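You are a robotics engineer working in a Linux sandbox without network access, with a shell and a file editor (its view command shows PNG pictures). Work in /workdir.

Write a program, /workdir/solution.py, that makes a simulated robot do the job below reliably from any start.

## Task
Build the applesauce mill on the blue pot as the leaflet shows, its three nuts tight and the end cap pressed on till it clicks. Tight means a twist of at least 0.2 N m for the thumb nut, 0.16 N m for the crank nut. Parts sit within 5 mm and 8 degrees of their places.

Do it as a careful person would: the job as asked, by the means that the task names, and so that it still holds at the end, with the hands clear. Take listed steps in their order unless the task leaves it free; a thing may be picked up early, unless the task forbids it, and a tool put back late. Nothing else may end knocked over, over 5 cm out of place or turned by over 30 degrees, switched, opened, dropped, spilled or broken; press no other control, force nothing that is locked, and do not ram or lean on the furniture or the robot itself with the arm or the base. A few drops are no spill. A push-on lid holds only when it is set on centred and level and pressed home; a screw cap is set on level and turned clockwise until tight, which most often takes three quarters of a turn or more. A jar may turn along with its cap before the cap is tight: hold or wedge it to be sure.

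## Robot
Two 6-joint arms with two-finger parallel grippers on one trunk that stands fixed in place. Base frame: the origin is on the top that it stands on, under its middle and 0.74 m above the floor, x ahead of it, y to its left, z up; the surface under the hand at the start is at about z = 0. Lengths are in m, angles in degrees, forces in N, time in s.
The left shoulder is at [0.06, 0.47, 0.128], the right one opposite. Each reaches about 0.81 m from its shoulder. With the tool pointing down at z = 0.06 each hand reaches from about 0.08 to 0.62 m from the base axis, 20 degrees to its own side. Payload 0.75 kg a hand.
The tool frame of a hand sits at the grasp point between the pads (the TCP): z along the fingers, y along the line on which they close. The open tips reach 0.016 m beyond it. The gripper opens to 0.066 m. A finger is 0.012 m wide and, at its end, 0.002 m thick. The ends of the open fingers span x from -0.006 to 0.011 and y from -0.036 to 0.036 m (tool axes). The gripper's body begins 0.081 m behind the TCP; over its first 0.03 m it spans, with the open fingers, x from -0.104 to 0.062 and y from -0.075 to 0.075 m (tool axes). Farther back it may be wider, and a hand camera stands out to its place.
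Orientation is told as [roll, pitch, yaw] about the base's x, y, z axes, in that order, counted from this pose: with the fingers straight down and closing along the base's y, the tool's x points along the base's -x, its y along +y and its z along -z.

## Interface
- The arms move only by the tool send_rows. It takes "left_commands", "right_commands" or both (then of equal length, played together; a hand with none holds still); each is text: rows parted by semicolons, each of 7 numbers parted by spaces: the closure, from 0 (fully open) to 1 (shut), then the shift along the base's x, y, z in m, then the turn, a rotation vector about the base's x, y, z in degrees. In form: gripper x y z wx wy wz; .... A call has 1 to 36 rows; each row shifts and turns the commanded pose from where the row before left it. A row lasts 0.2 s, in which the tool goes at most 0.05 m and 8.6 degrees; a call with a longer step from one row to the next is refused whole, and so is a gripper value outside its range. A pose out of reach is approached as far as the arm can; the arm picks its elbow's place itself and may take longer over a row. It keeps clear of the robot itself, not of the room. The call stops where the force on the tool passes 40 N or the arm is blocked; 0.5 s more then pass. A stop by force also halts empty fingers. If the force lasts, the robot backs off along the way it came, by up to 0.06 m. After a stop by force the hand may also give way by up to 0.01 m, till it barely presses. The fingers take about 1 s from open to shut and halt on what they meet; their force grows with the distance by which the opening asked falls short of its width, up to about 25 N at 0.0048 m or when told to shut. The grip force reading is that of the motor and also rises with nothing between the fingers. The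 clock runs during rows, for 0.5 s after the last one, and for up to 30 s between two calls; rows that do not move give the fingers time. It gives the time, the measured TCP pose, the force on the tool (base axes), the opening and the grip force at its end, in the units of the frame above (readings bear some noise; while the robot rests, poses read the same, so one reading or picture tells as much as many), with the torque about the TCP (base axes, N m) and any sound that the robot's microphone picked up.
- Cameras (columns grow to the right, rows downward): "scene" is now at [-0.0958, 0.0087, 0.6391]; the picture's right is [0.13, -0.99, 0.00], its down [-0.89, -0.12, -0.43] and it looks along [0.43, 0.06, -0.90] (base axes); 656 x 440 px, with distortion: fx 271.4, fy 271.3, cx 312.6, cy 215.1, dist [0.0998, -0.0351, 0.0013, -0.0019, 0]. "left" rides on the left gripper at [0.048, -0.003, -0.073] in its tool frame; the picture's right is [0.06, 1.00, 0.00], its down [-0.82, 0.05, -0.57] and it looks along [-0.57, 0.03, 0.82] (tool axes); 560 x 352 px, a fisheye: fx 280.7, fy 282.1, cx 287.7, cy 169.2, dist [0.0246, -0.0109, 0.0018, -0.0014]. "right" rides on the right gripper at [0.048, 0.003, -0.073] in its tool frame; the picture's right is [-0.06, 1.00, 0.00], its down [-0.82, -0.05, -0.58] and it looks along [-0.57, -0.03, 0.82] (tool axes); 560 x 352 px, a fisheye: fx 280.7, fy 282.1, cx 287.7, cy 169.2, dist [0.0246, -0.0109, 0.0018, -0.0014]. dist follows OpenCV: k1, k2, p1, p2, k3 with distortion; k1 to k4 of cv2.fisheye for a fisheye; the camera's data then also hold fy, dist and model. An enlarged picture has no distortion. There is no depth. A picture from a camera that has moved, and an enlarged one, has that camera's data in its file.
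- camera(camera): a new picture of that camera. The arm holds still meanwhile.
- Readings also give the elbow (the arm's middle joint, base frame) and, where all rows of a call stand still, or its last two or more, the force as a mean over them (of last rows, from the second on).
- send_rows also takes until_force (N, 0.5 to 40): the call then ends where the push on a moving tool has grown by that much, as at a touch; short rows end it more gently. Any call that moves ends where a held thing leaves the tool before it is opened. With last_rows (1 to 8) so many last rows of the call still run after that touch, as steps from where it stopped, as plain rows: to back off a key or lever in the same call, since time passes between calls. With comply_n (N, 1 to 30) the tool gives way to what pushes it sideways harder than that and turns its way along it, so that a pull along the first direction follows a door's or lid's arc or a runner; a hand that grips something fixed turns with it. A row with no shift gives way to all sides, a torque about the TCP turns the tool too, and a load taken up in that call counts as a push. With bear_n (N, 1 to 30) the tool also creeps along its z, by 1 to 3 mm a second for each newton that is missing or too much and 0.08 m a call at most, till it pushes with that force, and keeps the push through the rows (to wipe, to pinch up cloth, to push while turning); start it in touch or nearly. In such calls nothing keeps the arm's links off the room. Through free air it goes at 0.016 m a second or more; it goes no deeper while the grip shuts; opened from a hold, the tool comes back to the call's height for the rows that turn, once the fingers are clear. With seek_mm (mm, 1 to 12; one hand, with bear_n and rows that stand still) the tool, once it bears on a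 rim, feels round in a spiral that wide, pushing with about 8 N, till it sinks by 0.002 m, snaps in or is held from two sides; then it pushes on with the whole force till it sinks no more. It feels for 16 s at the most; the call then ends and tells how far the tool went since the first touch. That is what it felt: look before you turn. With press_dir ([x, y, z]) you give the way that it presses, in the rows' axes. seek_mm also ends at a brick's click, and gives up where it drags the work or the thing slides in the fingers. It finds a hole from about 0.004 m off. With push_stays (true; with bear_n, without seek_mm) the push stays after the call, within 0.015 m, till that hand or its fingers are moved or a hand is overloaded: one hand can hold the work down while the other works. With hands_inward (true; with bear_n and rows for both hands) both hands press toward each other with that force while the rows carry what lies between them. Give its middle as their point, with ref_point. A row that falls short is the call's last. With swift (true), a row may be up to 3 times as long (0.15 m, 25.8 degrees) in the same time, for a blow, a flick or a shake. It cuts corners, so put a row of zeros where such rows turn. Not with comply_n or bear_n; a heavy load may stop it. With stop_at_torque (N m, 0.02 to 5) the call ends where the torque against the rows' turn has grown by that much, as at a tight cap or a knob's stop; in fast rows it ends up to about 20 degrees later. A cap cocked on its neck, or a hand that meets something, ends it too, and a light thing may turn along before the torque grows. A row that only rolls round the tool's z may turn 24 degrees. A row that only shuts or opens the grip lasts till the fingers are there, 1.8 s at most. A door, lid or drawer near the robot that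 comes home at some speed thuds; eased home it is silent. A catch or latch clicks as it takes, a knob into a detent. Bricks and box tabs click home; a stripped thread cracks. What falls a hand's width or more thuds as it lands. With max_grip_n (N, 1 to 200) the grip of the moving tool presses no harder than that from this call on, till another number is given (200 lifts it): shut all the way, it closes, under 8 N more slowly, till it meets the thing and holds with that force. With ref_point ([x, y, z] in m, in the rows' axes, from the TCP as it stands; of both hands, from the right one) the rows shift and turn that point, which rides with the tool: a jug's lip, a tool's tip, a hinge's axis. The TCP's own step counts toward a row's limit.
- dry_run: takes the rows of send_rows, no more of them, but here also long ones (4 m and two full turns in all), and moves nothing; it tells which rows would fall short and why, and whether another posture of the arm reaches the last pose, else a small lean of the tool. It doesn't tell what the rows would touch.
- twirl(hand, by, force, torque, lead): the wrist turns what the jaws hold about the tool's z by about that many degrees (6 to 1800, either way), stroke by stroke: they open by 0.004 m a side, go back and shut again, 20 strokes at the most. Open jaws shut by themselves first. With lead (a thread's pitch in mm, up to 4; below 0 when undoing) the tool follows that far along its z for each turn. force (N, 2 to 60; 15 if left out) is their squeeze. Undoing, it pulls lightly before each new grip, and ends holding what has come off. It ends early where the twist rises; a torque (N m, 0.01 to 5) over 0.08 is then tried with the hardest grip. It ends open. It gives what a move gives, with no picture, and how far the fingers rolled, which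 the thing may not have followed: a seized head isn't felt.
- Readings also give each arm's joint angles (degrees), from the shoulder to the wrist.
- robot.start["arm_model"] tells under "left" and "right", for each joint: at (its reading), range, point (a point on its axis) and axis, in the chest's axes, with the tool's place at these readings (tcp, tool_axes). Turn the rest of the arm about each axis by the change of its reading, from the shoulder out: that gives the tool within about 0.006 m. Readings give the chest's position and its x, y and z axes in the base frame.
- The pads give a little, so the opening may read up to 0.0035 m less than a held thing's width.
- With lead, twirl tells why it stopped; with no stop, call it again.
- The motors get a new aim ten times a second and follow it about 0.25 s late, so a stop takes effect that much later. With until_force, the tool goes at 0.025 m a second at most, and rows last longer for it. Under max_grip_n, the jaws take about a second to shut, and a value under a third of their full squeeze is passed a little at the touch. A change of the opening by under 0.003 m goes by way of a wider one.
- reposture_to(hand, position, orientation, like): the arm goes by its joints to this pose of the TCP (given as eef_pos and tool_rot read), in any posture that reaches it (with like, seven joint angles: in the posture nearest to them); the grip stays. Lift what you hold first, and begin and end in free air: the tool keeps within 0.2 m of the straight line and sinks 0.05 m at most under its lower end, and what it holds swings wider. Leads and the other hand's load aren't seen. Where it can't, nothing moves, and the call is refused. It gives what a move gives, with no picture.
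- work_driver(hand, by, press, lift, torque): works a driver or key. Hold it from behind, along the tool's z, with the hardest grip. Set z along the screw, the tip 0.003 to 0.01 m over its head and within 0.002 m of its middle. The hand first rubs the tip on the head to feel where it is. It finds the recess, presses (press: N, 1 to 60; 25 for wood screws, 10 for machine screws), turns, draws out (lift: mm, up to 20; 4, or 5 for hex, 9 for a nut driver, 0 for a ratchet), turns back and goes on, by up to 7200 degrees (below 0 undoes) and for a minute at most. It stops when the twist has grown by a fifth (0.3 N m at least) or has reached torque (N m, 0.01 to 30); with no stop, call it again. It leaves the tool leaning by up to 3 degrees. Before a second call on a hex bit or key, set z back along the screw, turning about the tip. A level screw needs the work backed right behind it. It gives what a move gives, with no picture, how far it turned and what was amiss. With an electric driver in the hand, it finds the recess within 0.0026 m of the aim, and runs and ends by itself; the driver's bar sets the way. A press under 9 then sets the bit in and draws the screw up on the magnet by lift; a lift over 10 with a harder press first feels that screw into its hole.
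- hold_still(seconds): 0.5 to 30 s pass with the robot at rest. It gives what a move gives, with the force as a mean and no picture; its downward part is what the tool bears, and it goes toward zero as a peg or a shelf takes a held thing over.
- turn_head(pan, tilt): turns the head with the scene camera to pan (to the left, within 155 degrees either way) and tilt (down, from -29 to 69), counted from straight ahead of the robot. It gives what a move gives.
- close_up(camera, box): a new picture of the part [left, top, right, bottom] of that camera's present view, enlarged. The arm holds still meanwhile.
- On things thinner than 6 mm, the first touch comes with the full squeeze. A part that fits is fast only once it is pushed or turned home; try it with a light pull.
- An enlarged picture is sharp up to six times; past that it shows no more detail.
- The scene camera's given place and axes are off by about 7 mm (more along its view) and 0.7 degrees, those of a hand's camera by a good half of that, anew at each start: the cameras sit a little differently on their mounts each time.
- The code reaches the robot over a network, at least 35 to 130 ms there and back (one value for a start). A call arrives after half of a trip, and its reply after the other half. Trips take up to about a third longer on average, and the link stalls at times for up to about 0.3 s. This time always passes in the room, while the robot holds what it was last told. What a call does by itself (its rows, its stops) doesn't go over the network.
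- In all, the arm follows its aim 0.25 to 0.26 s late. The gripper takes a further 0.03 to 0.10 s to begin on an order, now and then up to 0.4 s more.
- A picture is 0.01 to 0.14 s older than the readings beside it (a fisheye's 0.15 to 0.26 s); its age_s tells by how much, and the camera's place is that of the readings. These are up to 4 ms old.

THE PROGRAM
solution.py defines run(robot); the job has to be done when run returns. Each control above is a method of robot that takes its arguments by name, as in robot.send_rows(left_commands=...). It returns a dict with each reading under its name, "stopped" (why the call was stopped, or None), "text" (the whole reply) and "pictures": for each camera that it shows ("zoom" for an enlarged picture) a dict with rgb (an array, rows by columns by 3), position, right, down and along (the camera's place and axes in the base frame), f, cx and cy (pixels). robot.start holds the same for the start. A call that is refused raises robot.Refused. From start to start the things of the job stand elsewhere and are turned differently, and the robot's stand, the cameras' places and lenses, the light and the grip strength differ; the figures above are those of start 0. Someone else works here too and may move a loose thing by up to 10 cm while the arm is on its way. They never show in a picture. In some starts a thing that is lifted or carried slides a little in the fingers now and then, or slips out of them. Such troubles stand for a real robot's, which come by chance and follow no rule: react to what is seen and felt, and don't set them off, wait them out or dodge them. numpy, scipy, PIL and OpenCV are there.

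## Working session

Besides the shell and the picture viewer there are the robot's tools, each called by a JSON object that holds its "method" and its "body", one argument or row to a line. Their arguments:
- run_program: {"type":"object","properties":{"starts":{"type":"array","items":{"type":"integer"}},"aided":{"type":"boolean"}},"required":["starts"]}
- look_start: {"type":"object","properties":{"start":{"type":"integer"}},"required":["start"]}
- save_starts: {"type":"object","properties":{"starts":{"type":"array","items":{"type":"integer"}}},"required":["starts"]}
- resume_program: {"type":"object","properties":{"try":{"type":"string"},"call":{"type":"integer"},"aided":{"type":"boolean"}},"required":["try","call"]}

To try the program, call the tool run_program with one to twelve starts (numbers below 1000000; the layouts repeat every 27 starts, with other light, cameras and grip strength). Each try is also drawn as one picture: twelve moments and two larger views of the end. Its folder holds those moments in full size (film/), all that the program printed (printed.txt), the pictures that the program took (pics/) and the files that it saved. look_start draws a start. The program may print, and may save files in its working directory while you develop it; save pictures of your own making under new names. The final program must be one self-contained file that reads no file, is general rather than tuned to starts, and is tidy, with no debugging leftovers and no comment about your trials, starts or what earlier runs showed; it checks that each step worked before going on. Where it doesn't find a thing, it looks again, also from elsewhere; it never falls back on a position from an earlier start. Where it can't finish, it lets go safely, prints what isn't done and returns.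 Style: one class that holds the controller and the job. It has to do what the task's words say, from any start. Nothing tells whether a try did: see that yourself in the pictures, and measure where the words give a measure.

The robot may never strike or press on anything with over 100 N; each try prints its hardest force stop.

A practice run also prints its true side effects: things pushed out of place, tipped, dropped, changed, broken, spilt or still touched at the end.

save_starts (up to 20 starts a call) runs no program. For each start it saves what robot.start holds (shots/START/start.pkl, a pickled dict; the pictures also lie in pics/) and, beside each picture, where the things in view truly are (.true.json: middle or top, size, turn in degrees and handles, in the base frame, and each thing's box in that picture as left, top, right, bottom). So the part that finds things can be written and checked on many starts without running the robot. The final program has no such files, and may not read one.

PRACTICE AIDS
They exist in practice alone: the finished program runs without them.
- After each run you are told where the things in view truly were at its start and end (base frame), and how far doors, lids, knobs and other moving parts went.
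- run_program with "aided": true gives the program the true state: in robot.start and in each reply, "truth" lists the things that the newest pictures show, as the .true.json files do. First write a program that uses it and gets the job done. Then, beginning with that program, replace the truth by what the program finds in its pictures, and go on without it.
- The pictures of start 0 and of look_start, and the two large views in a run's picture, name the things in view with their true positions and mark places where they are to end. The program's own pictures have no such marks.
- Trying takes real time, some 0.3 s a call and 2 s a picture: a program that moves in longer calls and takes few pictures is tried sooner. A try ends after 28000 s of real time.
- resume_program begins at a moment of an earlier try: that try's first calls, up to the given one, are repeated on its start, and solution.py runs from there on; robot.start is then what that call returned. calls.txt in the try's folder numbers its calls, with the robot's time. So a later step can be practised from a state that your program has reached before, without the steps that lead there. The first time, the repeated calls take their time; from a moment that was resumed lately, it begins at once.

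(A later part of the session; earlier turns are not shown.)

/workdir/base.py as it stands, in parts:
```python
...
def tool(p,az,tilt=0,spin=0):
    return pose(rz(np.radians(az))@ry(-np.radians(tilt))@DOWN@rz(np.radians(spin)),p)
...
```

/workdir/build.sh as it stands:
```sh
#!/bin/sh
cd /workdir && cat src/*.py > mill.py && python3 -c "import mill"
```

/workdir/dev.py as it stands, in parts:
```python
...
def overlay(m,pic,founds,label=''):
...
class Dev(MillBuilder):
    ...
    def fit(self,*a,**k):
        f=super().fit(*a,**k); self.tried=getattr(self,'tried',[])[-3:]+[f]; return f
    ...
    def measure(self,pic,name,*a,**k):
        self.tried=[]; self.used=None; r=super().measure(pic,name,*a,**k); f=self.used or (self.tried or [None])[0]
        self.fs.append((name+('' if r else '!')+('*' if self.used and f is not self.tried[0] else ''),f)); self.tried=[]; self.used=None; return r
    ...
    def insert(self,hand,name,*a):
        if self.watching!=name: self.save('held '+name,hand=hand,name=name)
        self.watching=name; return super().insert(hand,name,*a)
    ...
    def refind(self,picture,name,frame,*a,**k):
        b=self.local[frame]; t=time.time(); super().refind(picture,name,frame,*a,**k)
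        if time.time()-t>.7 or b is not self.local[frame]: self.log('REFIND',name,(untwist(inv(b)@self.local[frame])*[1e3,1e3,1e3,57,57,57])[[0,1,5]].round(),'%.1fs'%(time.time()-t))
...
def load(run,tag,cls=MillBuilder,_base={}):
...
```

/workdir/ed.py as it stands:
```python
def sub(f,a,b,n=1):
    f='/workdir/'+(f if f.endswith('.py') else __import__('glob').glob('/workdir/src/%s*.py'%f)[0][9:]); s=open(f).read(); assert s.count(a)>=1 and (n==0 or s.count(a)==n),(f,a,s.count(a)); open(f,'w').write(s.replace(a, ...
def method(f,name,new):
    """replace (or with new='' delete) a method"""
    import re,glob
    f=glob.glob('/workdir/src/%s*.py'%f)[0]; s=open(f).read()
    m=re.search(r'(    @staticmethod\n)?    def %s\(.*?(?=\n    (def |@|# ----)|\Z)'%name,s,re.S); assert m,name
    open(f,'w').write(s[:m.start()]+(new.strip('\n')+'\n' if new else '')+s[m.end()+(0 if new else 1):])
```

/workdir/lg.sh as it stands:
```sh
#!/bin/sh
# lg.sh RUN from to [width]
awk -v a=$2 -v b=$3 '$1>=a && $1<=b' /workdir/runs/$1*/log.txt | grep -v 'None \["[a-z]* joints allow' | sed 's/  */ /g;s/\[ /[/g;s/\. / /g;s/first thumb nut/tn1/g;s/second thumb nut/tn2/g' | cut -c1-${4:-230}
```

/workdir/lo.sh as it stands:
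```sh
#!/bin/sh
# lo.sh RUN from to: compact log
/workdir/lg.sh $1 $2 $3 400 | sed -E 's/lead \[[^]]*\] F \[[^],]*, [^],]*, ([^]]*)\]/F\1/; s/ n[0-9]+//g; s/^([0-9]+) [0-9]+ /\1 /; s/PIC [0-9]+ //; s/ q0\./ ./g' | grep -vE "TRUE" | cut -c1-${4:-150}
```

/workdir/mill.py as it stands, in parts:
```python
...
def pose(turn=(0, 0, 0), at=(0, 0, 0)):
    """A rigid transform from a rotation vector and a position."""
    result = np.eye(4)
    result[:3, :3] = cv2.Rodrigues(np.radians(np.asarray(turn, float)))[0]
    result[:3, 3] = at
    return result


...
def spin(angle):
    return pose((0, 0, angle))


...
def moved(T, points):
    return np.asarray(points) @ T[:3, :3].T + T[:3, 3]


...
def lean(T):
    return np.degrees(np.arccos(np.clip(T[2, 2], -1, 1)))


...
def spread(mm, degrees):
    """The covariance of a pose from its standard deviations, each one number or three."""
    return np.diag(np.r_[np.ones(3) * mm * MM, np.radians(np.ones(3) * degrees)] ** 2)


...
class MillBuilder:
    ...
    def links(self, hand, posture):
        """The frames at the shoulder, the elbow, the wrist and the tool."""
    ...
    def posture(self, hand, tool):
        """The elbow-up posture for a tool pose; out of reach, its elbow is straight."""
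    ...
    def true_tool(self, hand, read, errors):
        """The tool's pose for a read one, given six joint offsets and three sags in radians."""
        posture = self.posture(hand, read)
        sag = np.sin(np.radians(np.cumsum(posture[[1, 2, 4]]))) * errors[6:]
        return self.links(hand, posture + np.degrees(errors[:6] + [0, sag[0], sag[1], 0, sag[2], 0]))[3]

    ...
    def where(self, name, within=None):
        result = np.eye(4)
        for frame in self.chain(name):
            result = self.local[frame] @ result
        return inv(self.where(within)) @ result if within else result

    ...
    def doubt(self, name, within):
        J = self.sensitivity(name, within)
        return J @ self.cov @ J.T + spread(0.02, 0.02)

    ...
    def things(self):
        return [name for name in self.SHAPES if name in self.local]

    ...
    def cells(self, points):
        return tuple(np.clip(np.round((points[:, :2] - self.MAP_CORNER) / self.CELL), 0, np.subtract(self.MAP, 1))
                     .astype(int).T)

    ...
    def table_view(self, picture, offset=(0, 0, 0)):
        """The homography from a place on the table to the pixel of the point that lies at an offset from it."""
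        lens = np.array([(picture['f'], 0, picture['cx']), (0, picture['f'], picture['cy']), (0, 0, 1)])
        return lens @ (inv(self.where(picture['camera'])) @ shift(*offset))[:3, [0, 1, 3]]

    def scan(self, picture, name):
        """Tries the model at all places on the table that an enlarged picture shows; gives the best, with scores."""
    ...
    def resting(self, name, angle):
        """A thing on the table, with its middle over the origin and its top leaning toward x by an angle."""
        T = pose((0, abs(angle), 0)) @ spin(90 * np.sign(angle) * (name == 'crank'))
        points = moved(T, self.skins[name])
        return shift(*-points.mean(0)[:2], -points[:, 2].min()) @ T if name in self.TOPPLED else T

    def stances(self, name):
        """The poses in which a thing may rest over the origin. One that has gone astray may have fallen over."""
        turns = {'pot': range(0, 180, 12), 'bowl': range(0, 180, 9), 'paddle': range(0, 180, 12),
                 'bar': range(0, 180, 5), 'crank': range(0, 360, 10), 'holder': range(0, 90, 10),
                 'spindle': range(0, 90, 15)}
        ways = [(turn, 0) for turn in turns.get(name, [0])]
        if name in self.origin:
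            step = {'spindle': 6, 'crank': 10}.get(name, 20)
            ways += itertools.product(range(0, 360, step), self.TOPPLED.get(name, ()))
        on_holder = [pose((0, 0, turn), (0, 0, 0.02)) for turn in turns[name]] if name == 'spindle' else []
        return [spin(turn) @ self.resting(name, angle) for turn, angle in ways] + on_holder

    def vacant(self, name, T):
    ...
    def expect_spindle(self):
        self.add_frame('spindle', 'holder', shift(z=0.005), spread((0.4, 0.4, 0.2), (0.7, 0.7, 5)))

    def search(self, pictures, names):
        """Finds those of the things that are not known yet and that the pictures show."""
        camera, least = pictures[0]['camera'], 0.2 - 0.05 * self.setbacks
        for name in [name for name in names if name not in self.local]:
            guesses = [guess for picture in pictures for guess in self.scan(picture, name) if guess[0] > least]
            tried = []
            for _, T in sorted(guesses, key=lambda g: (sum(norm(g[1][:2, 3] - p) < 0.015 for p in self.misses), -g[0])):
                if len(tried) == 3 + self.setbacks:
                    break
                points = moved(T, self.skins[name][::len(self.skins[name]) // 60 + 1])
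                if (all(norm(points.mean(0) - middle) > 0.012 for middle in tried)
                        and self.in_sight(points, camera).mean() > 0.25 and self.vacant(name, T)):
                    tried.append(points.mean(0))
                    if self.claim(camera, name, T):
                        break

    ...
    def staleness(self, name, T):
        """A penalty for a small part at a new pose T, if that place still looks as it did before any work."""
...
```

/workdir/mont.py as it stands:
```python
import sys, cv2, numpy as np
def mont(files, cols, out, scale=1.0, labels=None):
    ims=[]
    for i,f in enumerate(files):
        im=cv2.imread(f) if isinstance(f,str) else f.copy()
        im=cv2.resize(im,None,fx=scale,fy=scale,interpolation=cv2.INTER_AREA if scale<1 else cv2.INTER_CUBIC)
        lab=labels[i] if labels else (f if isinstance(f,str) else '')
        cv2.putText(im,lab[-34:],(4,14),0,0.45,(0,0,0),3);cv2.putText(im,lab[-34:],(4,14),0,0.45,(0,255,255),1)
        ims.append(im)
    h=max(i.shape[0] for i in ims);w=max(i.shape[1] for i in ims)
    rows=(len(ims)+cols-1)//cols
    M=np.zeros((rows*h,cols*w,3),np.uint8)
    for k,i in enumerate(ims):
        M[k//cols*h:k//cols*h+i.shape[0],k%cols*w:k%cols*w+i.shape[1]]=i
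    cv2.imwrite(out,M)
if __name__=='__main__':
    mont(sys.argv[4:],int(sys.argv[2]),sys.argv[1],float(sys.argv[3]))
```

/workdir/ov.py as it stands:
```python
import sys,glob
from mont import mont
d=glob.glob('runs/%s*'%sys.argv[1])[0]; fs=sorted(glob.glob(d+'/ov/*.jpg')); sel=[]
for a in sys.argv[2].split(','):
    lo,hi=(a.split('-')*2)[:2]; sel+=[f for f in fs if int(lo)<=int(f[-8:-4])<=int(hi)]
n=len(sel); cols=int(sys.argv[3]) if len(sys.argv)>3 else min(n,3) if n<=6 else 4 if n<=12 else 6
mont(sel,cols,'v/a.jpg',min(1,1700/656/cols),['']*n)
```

View /workdir/v/a.jpg

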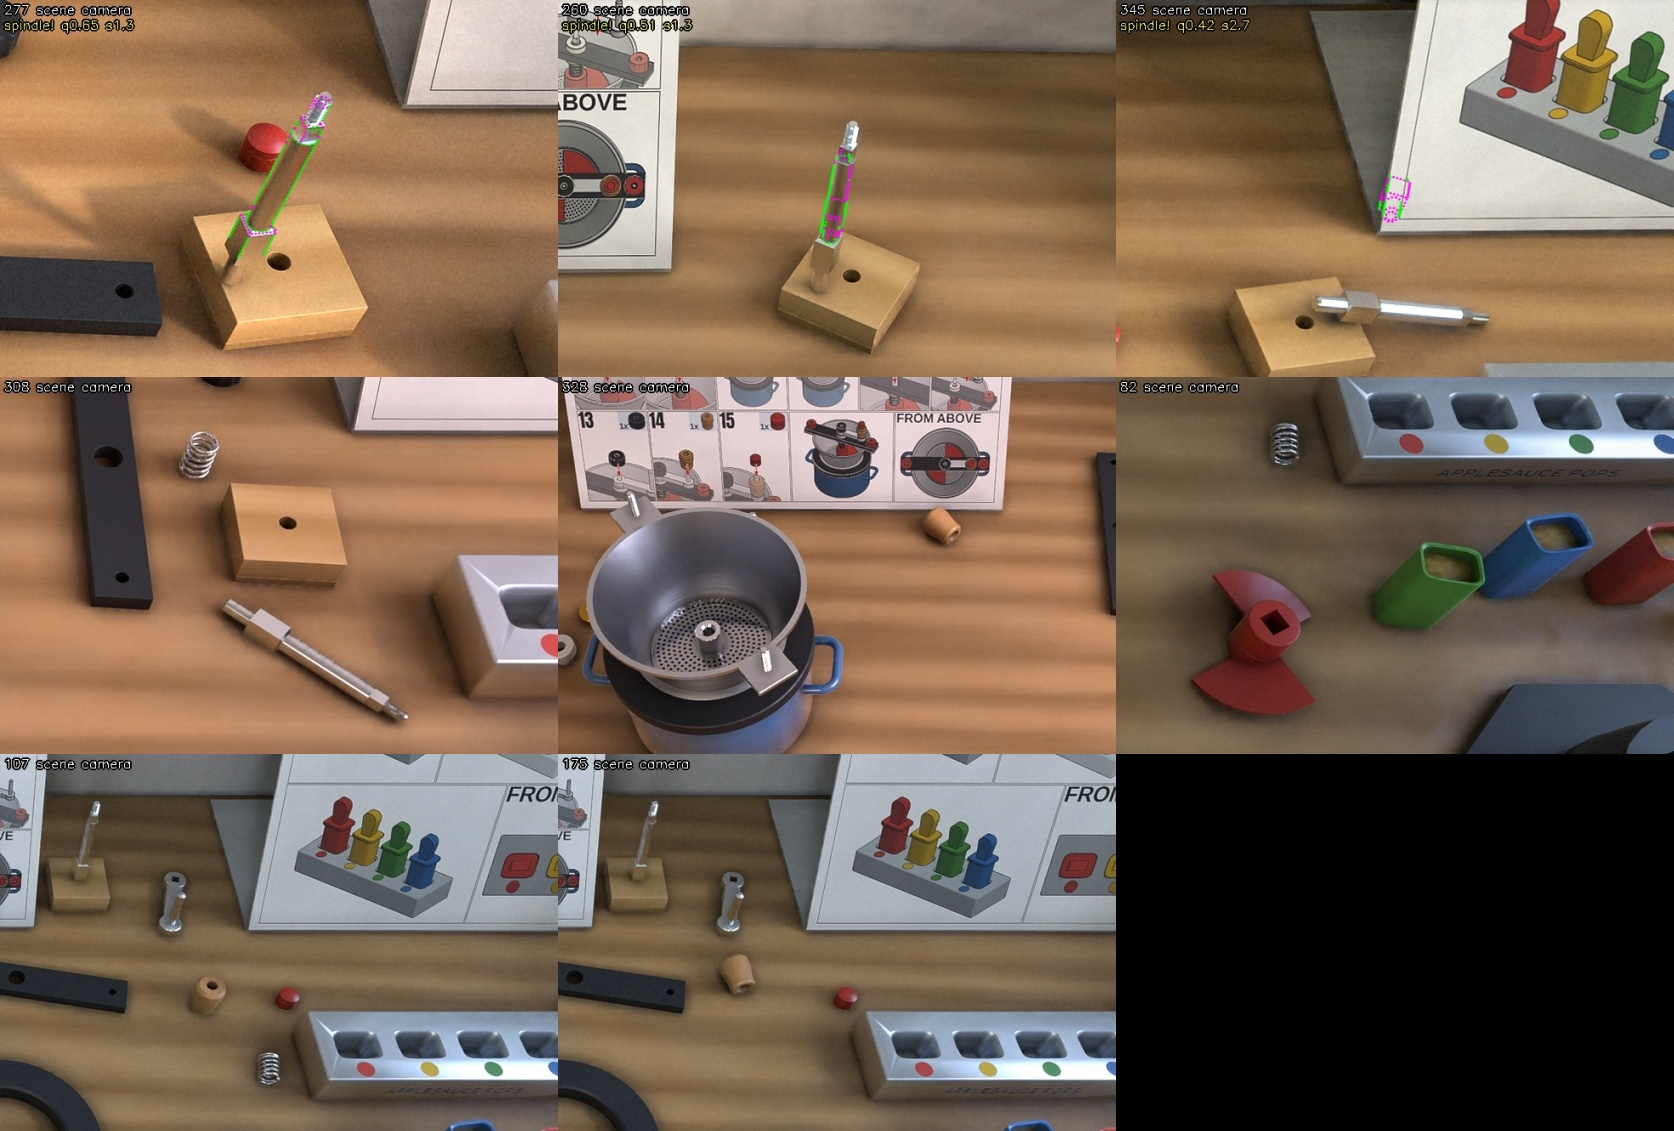

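```bash
cd /workdir; cat > /tmp/q.py <<'E'
import sys; sys.path.insert(0,'/workdir')
import json,glob
H={}
for f in glob.glob('/workdir/shots/*/pics/*.true.json'):
    j=json.load(open(f)); 
    for t in (j if isinstance(j,list) else j.get('things',[])):
        H.setdefault(t['name'],[]).append((t.get('foot_top_z'),t.get('size')))
for k,v in H.items(): print(k,len(v),v[0])
from dev import *
for run,tag,name in (('044_start341','mishap_315','spindle'),('044_start341','mishap_338','spindle'),('044_start343','mishap_92','spring')):
    m=load(run,tag); tool=m.where('right'); p=moved(tool,m.body); u=m.unknown[m.cells(p)]; i=np.argmax(u-p[:,2])
    print(run,'tool',tool[:3,3].round(3),'lean',180-lean(tool),'lowest body',p[p[:,2].argmin()].round(3).tolist(),'deepest in unknown',p[i].round(3).tolist(),u[i])
E
python3 /tmp/q.py; python3 ov.py 044_start343 87-89,110-135 4; ./lo.sh 044_start343 108 136 150
```

```text
enamel pot 120 ([0.0, 0.08], [0.213, 0.154, 0.08])
pot collar 120 ([0.0, 0.018], [0.164, 0.164, 0.018])
mill bowl 120 ([0.0, 0.101], [0.208, 0.156, 0.101])
sieve disc 120 ([0.0, 0.022], [0.095, 0.095, 0.022])
spindle 117 ([0.005, 0.114], [0.011, 0.011, 0.109])
sweep paddle 120 ([0.0, 0.04], [0.09, 0.09, 0.04])
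spring 120 ([0.0, 0.023], [0.018, 0.018, 0.023])
thrust washer 120 ([0.0, 0.007], [0.026, 0.026, 0.007])
bridge bar 120 ([0.0, 0.01], [0.208, 0.032, 0.01])
bearing bush 120 ([0.0, 0.018], [0.026, 0.026, 0.018])
crank 120 ([0.0, 0.05], [0.082, 0.022, 0.05])
wooden grip 117 ([0.0, 0.031], [0.027, 0.026, 0.031])
thumb nut 237 ([0.0, 0.014], [0.026, 0.026, 0.014])
crank nut 120 ([0.0, 0.015], [0.028, 0.028, 0.015])
end cap 117 ([0.0, 0.016], [0.018, 0.018, 0.016])
leaflet 9 ([0.0, 0.265], [0.42, 0.193, 0.265])
spindle holder 3 ([0.0, 0.02], [0.056, 0.056, 0.02])
044_start341 tool [ 0.36 -0.36  0.03] lean 29.099903595436956 lowest body [0.253, -0.44, 0.058] deepest in unknown [0.253, -0.44, 0.058] 0.065
044_start341 tool [ 0.36 -0.36  0.03] lean 50.43486519692968 lowest body [0.289, -0.42, 0.021] deepest in unknown [0.289, -0.42, 0.021] 0.065
044_start343 tool [ 0.34 -0.33  0.03] lean 46.113105719600014 lowest body [0.434, -0.339, 0.038] deepest in unknown [0.401, -0.383, 0.077] 0.065
108 TR found spring [0.328, -0.332, 0.008] yaw -103.0 tilt 90 [0.327, -0.326] lean 89 top to -13
108 PICK spring right tilt 60
109 mv r 14 err [0.8 -0.7 0.8] F5.3 op 0.0659
109 scene 
110 right grip .46 s2.6; spring .46 s2.5
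111 mv r 4 err [0.1 0.1 -1 ] F3.8 op 0.0317
112 right spring .42 s1.9
113 mv r 1 err [0.4 0.5 -2.2] F4.1 op 0.0317
114 mv r 2 err [1.5 2.4 6.4] F20.0 op 0.0314
115 mv r 1 err [1.7 3.2 7.1] F36.2 op 0.031
116 mv r 1 err [1.7 3.3 7 ] F36.3 op 0.031
118 mv r 4 err [-3.5 -2.2 -9 ] F-6.4 op 0.0157
119 right spring .51 s1.8
119 HELD spring [-0.13 -0.09 2.42 -0.12 0.3 0.17] 0.0157
120 mv r 24 err [-2.9 -1.2 2.8] F3.8 op 0.0157
121 right spring .48 s0.3
122 mv r 5 err [0.1 -1.9 -5.1] F3.2 op 0.0157
123 mv r 1 err [0.5 -1.3 -0.7] F7.2 op 0.0157
126 mv r 4 err [0.6 -1.9 -6.4] F-6.4 op 0.0317
127 mv r 30 err [0.7 0.2 1 ] F6.4 op 0.0317
129 TR moved spring [0.177, 0.004, 0.008] yaw 34.0 tilt 90 [0.171, 0.009] lean 90 top to 123
129 PICK spring left tilt 47
131 mv l 31 err [0.4 -0.3 -1.2] F4.1 op 0.0659
131 scene 
132 left collar! .24 s1.3; spring .42 s2.0
133 mv l 5 err [-0.6 0.6 -0.3] F3.1 op 0.032
134 left spring! .32 s3.3
135 left spring! .39 s2.3
135 MISHAP RuntimeError('the spring is not where it was')
135 SAVE mishap 135 wall 344
```

View /workdir/v/a.jpg

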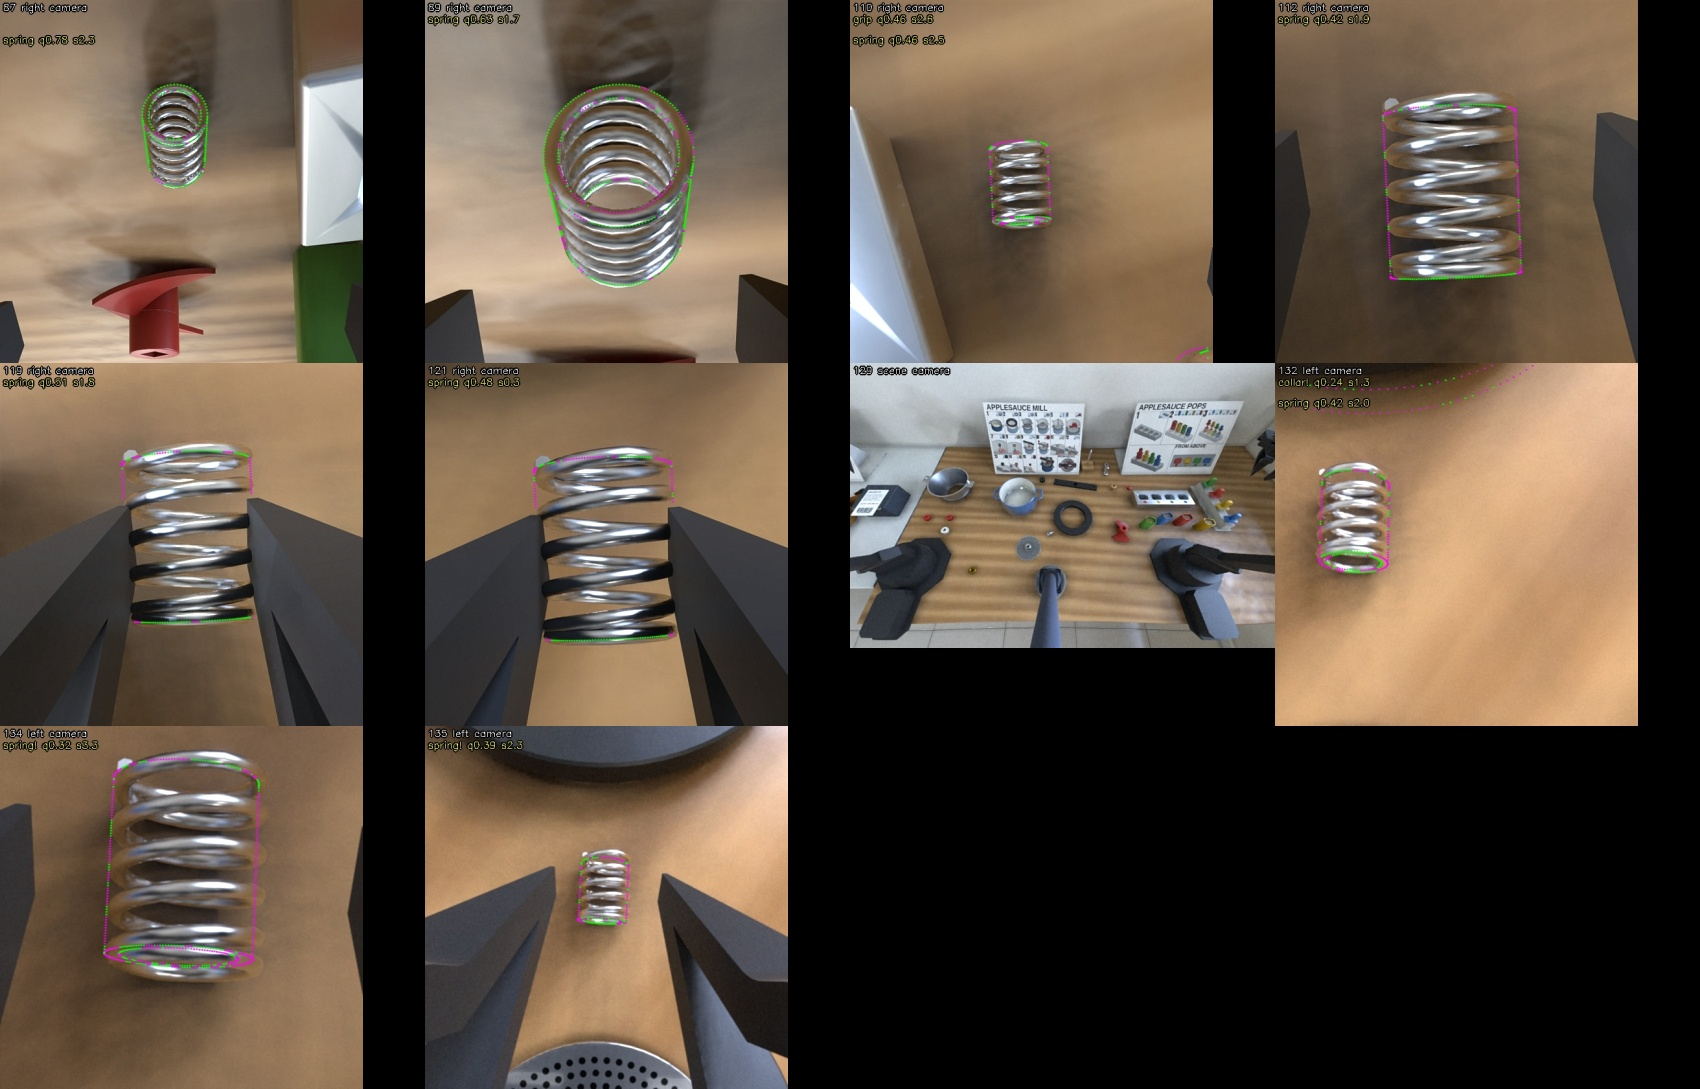

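```bash
cd /workdir; cat > /tmp/q.py <<'E'
import sys; sys.path.insert(0,'/workdir')
from dev import *
from mont import mont
ims=[]
for run,tag in (('044_start341','mishap_315'),('044_start341','mishap_338'),('044_start343','mishap_92')):
    m=load(run,tag); tool=m.where('right'); p=moved(tool,m.body)
    cell=np.array([(0,-.001,.7),(-.001,0,0),(0,0,1)]); im=np.zeros((600,650,3),np.uint8)
    for i in range(14,20):
        t=load(run,i).pic; im=np.maximum(im,cv2.warpPerspective(t['rgb'][...,::-1],m.table_view(t)@cell,(650,600),flags=cv2.WARP_INVERSE_MAP))
    r,c=np.indices((600,650)); u=m.unknown[m.cells(np.c_[.7-.001*r.ravel(),-.001*c.ravel()])].reshape(600,650)>0
    im[cv2.morphologyEx(u.astype(np.uint8),cv2.MORPH_GRADIENT,np.ones((3,3)))>0]=(255,0,255)
    for x,y,z in p[p[:,2]<.09]: cv2.circle(im,(int(-y*1e3),int((.7-x)*1e3)),2,(0,0,255) if z<.05 else (0,255,255) if z<.07 else (0,255,0),-1)
    ims.append(im)
mont(ims,3,'v/a.jpg',.85)
E
python3 /tmp/q.py
```

```text
(no output)
```

View /workdir/v/a.jpg

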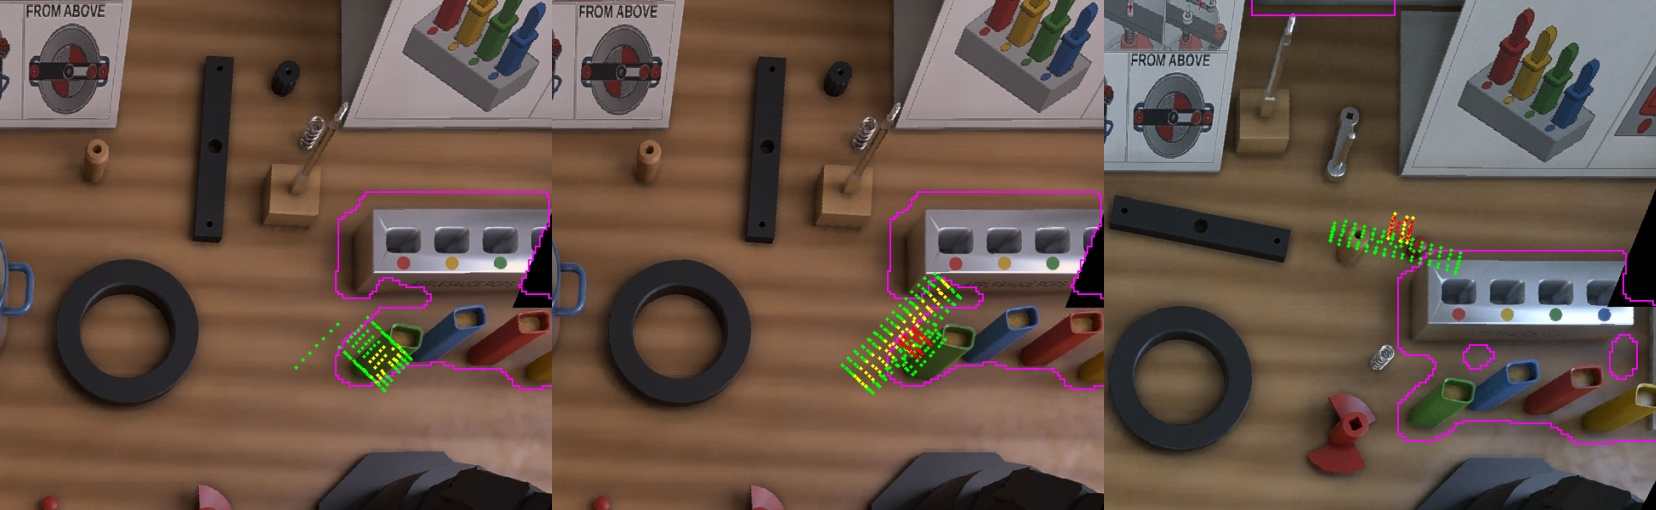

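```bash
cd /workdir; ./lo.sh 044_start343 176 206 150; cat > /tmp/q.py <<'E'
import sys; sys.path.insert(0,'/workdir')
from dev import *
def moves(run):
    f=open('/workdir/runs/%s/moves.pkl'%run,'rb')
    while 1:
        try: yield pickle.load(f)
        except EOFError: return
run='044_start343'
for pic,lo,hi,name in ((89,86,92,'spring'),(112,109,118,'spring'),(183,179,195,'grip')):
    import glob
    pic=min(int(f[-8:-4]) for f in glob.glob('/workdir/runs/%s/st/p0*'%run) if int(f[-8:-4])>=pic)
    m=load(run,pic)
    for mv in moves(run):
        if lo<=mv[0]<=hi:
            hand=mv[1]; q=mv[7]; tool=m.true_tool(hand,m.links(hand,q)[3],m.errors[hand+' arm']); _,e,w,_=m.links(hand,m.posture(hand,tool))
            body=moved(tool,m.body); out=[]
            for n in m.things():
                if n!=name and 'base' not in n:
                    k=KDTree(moved(m.where(n),m.skins[n])); d=k.query(body)[0]; f=k.query(np.linspace(e[:3,3],w[:3,3],20))[0].min()
                    if d.min()<.04 or f<.07: out.append((n,int(d.min()*1e3),(m.body[d.argmin()]*1e3).round().tolist(),int(f*1e3)))
            print(mv[0],'tip z %.0f'%(moved(tool,m.finger)[:,2].min()*1e3),'F',mv[10],q.round(),out)
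E
python3 /tmp/q.py;  python3 ov.py 044_start343 179-204 4
```

```text
176 TR fell grip [0.43, -0.27, 0.012] yaw -78.0 tilt 84
176 scene 
177 scene 
178 CLAIM grip [0.41 -0.27] True .62 c0.00
178 scene grip .62 s2.2
179 TR found grip [0.43, -0.27, 0.012] yaw -78.0 tilt 84 [0.429, -0.265] lean 88 top to 9
179 PICK grip right tilt 47
180 mv r 19 err [11.5 6.2 -8.7] F-1.0 op 0.0659
180 scene 
181 right grip .58 s2.7
182 mv r 4 err [1.8 -0.1 -0.9] F-1.4 op 0.0406
183 right grip! .35 s0.6
184 right grip .68 s2.5
185 mv r 1 err [-1.3 -0.2 -0.5] F-2.7 op 0.0406
186 mv r 3 err [-0.1 0.4 2.7] F4.7 op 0.0406
187 mv r 1 err [0.3 1.2 2.5] F6.5 op 0.0406
188 mv r 1 err [-0.1 1.6 1.9] F5.2 op 0.0406
190 mv r 4 err [-2.3 0.2 -6.2] F-6.8 op 0.0259
191 right grip .61 s1.6
192 mv r 2 err [0.3 0.3 1.2] F-6.4 op 0.0259
192 HELD grip [-0.73 -0.14 2.3 -0.45 -0.95 -0.65] 0.0259
194 mv r 28 err [0.6 0.5 1.9] F4.6 op 0.0259
195 right grip .62 s0.4
196 mv r 5 err [-1 -0 -0.4] F4.2 op 0.0259
197 mv r 2 err [-0.7 0 0.7] F8.8 op 0.0259
200 mv r 4 err [-0.5 -1.1 -3.6] F-6.1 op 0.0406
202 mv r 28 err [0.5 0.1 0.9] F2.7 op 0.0406
204 TR moved grip [0.083, -0.078, 0.016] yaw 101.0 tilt 0 [0.079, -0.08] lean 0 top to 0
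204 RESULT grip True
204 SAVE before collar wall 483
204 PICK collar left tilt 0
205 mv l 28 err [-0.8 0.7 0.5] F1.6 op 0.0659
205 scene 
206 left collar .84 s3.9
86 tip z 67 F [1.8, 1.2, 4.5] [  14.   41.   77.   14.  106. -156.] []
88 tip z 22 F [12.2, 3.3, -4.2] [  16.   40.   88.   15.   95. -156.] [('cap', 32, [64.0, 11.0, -72.0], 174)]
90 tip z 20 F [9.7, 2.8, -0.9] [  16.   40.   88.   15.   94. -156.] [('cap', 31, [64.0, 11.0, -72.0], 173)]
91 tip z 17 F [3.3, 1.5, 26.8] [  16.   40.   88.   15.   93. -155.] [('cap', 30, [64.0, 11.0, -72.0], 171)]
109 tip z 79 F [1.8, 0.1, 5.3] [18. 28. 88.  8. 89. 29.] []
111 tip z 26 F [0.1, -0.3, 3.8] [19. 29. 97. 10. 79. 28.] []
113 tip z 19 F [0.5, 0.0, 4.1] [19. 30. 98. 10. 78. 27.] []
114 tip z 12 F [3.0, 4.8, 20.0] [19. 31. 98. 10. 76. 27.] []
115 tip z 11 F [7.2, 7.0, 36.2] [19. 31. 98. 11. 76. 27.] []
116 tip z 11 F [3.7, 5.9, 36.3] [19. 31. 98. 11. 76. 27.] []
118 tip z 25 F [-1.0, -0.1, -6.4] [19. 29. 98. 10. 79. 27.] []
180 tip z 70 F [-13.6, -6.7, -1.0] [ 24.  68.  22.   8. 125.  20.] [('leaflet', 32, [-24.0, -76.0, -93.0], 112), ('spindle', 22, [-24.0, 64.0, -83.0], 150)]
182 tip z 35 F [20.8, 9.9, -1.4] [ 25.  62.  41.   5. 115.  16.] [('holder', 27, [-106.0, 24.0, -90.0], 181), ('leaflet', 35, [-24.0, -76.0, -93.0], 118), ('spindle', 23, [-21.0, 65.0, -112.0], 105)]
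185 tip z 29 F [19.8, 9.2, -2.7] [ 25.  61.  45.   5. 112.  14.] [('holder', 25, [-106.0, 24.0, -90.0], 179), ('leaflet', 34, [-24.0, -76.0, -93.0], 118), ('spindle', 27, [-21.0, 65.0, -112.0], 103)]
186 tip z 12 F [3.5, 2.1, 4.7] [ 25.  62.  46.   5. 109.  14.] [('holder', 9, [-106.0, 24.0, -90.0], 163), ('leaflet', 30, [-24.0, -76.0, -81.0], 115), ('spindle', 25, [-21.0, 54.0, -112.0], 89), ('crank', 29, [-24.0, -18.0, -81.0], 147)]
187 tip z 10 F [-11.8, -3.5, 6.5] [ 25.  62.  45.   5. 109.  14.] [('holder', 7, [-106.0, 24.0, -90.0], 161), ('leaflet', 30, [-24.0, -76.0, -81.0], 114), ('spindle', 23, [-21.0, 54.0, -112.0], 88), ('crank', 28, [-24.0, -18.0, -81.0], 145)]
188 tip z 9 F [-20.2, -6.9, 5.2] [ 26.  62.  45.   5. 109.  15.] [('holder', 6, [-106.0, 24.0, -90.0], 160), ('leaflet', 30, [-24.0, -76.0, -81.0], 115), ('spindle', 23, [-21.0, 54.0, -112.0], 87), ('crank', 27, [-24.0, -18.0, -81.0], 145)]
190 tip z 31 F [-1.4, -0.3, -6.8] [ 26.  60.  45.   5. 111.  15.] [('holder', 27, [-106.0, 24.0, -90.0], 181), ('leaflet', 37, [-24.0, -76.0, -93.0], 120), ('spindle', 28, [-21.0, 54.0, -112.0], 103)]
192 tip z 42 F [-2.4, -1.4, -6.4] [ 26.  59.  44.   5. 113.  15.] [('holder', 39, [-106.0, 24.0, -90.0], 193), ('spindle', 28, [-79.0, 24.0, -90.0], 113)]
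194 tip z 43 F [1.4, 1.4, 4.6] [  69.   41.   81.   32.   87. -134.] []
```

View /workdir/v/a.jpg

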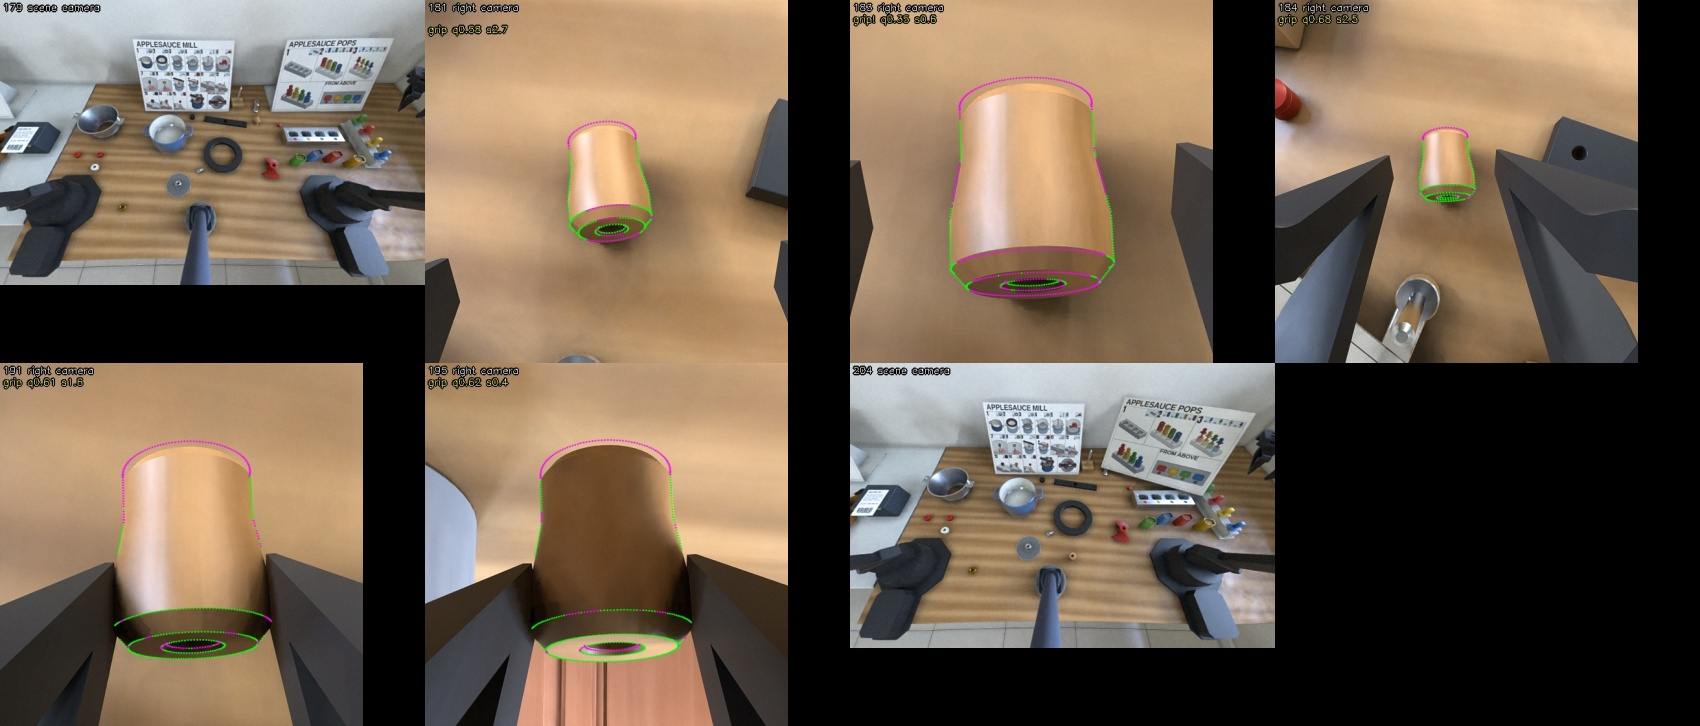

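```bash
cd /workdir; python3 - <<'E'
from ed import *
sub('50',"""        on_holder = [pose((0, 0, turn), (0, 0, 0.02)) for turn in turns[name]] if name == 'spindle' else []
        return [spin(turn) @ self.resting(name, angle) for turn, angle in ways] + on_holder
""","""        return [spin(turn) @ self.resting(name, angle) for turn, angle in ways]
""")
sub('50',"""'holder': range(0, 90, 10),
                 'spindle': range(0, 90, 15)}""","""'holder': range(0, 90, 10),
                 'spindle': range(0, 90, 30)}""")
sub('50',"""            guesses = [guess for picture in pictures for guess in self.scan(picture, name) if guess[0] > least]
""","""            guesses = [(score - self.staleness(name, T), T) for p in pictures for score, T in self.scan(p, name)]
            guesses = [guess for guess in guesses if guess[0] > least]
""")
E
cat > /tmp/q.py <<'E'
import sys; sys.path.insert(0,'/workdir')
from dev import *
from mont import mont
ims=[]
for run,pics in (('044_start337',(272,273,277)),('044_start339',(257,258,260)),('044_start342',(340,345)),('044_start341',(307,))):
    for n in pics:
        m=load(run,n); p=m.pic; m.expect_spindle(); t=time.time()
        changes=[pose((0,0,0),(x,y,0.015)) for x,y in itertools.product(np.arange(-.024,.025,.008),repeat=2)]
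        m.refind(p,'spindle','spindle',changes,spread((3,3,0),(0,0,15)))
        f=m.fit(p,'spindle',m.where('spindle','scene camera'),m.doubt('spindle','scene camera'))
        r=m.measure(p,'spindle',True); print(run,n,r,m.where('spindle')[:3,3].round(3).tolist(),'%.1fs'%(time.time()-t))
        ims.append(overlay(m,p,[('spindle',f)],str(n)))
mont(ims,3,'v/a.jpg',.8)
E
./build.sh; OMP_NUM_THREADS=1 python3 /tmp/q.py
```

```text
044_start337 272 True [0.387, -0.286, 0.025] 1.6s
044_start337 273 True [0.391, -0.288, 0.02] 1.3s
044_start337 277 True [0.392, -0.289, 0.02] 1.6s
044_start339 257 True [0.528, -0.149, 0.02] 1.4s
044_start339 258 True [0.526, -0.149, 0.02] 1.3s
044_start339 260 True [0.526, -0.149, 0.02] 1.4s
044_start342 340 False [0.464, -0.287, 0.005] 1.4s
044_start342 345 False [0.464, -0.287, 0.005] 1.4s
044_start341 307 False [0.461, -0.338, 0.005] 1.4s
```

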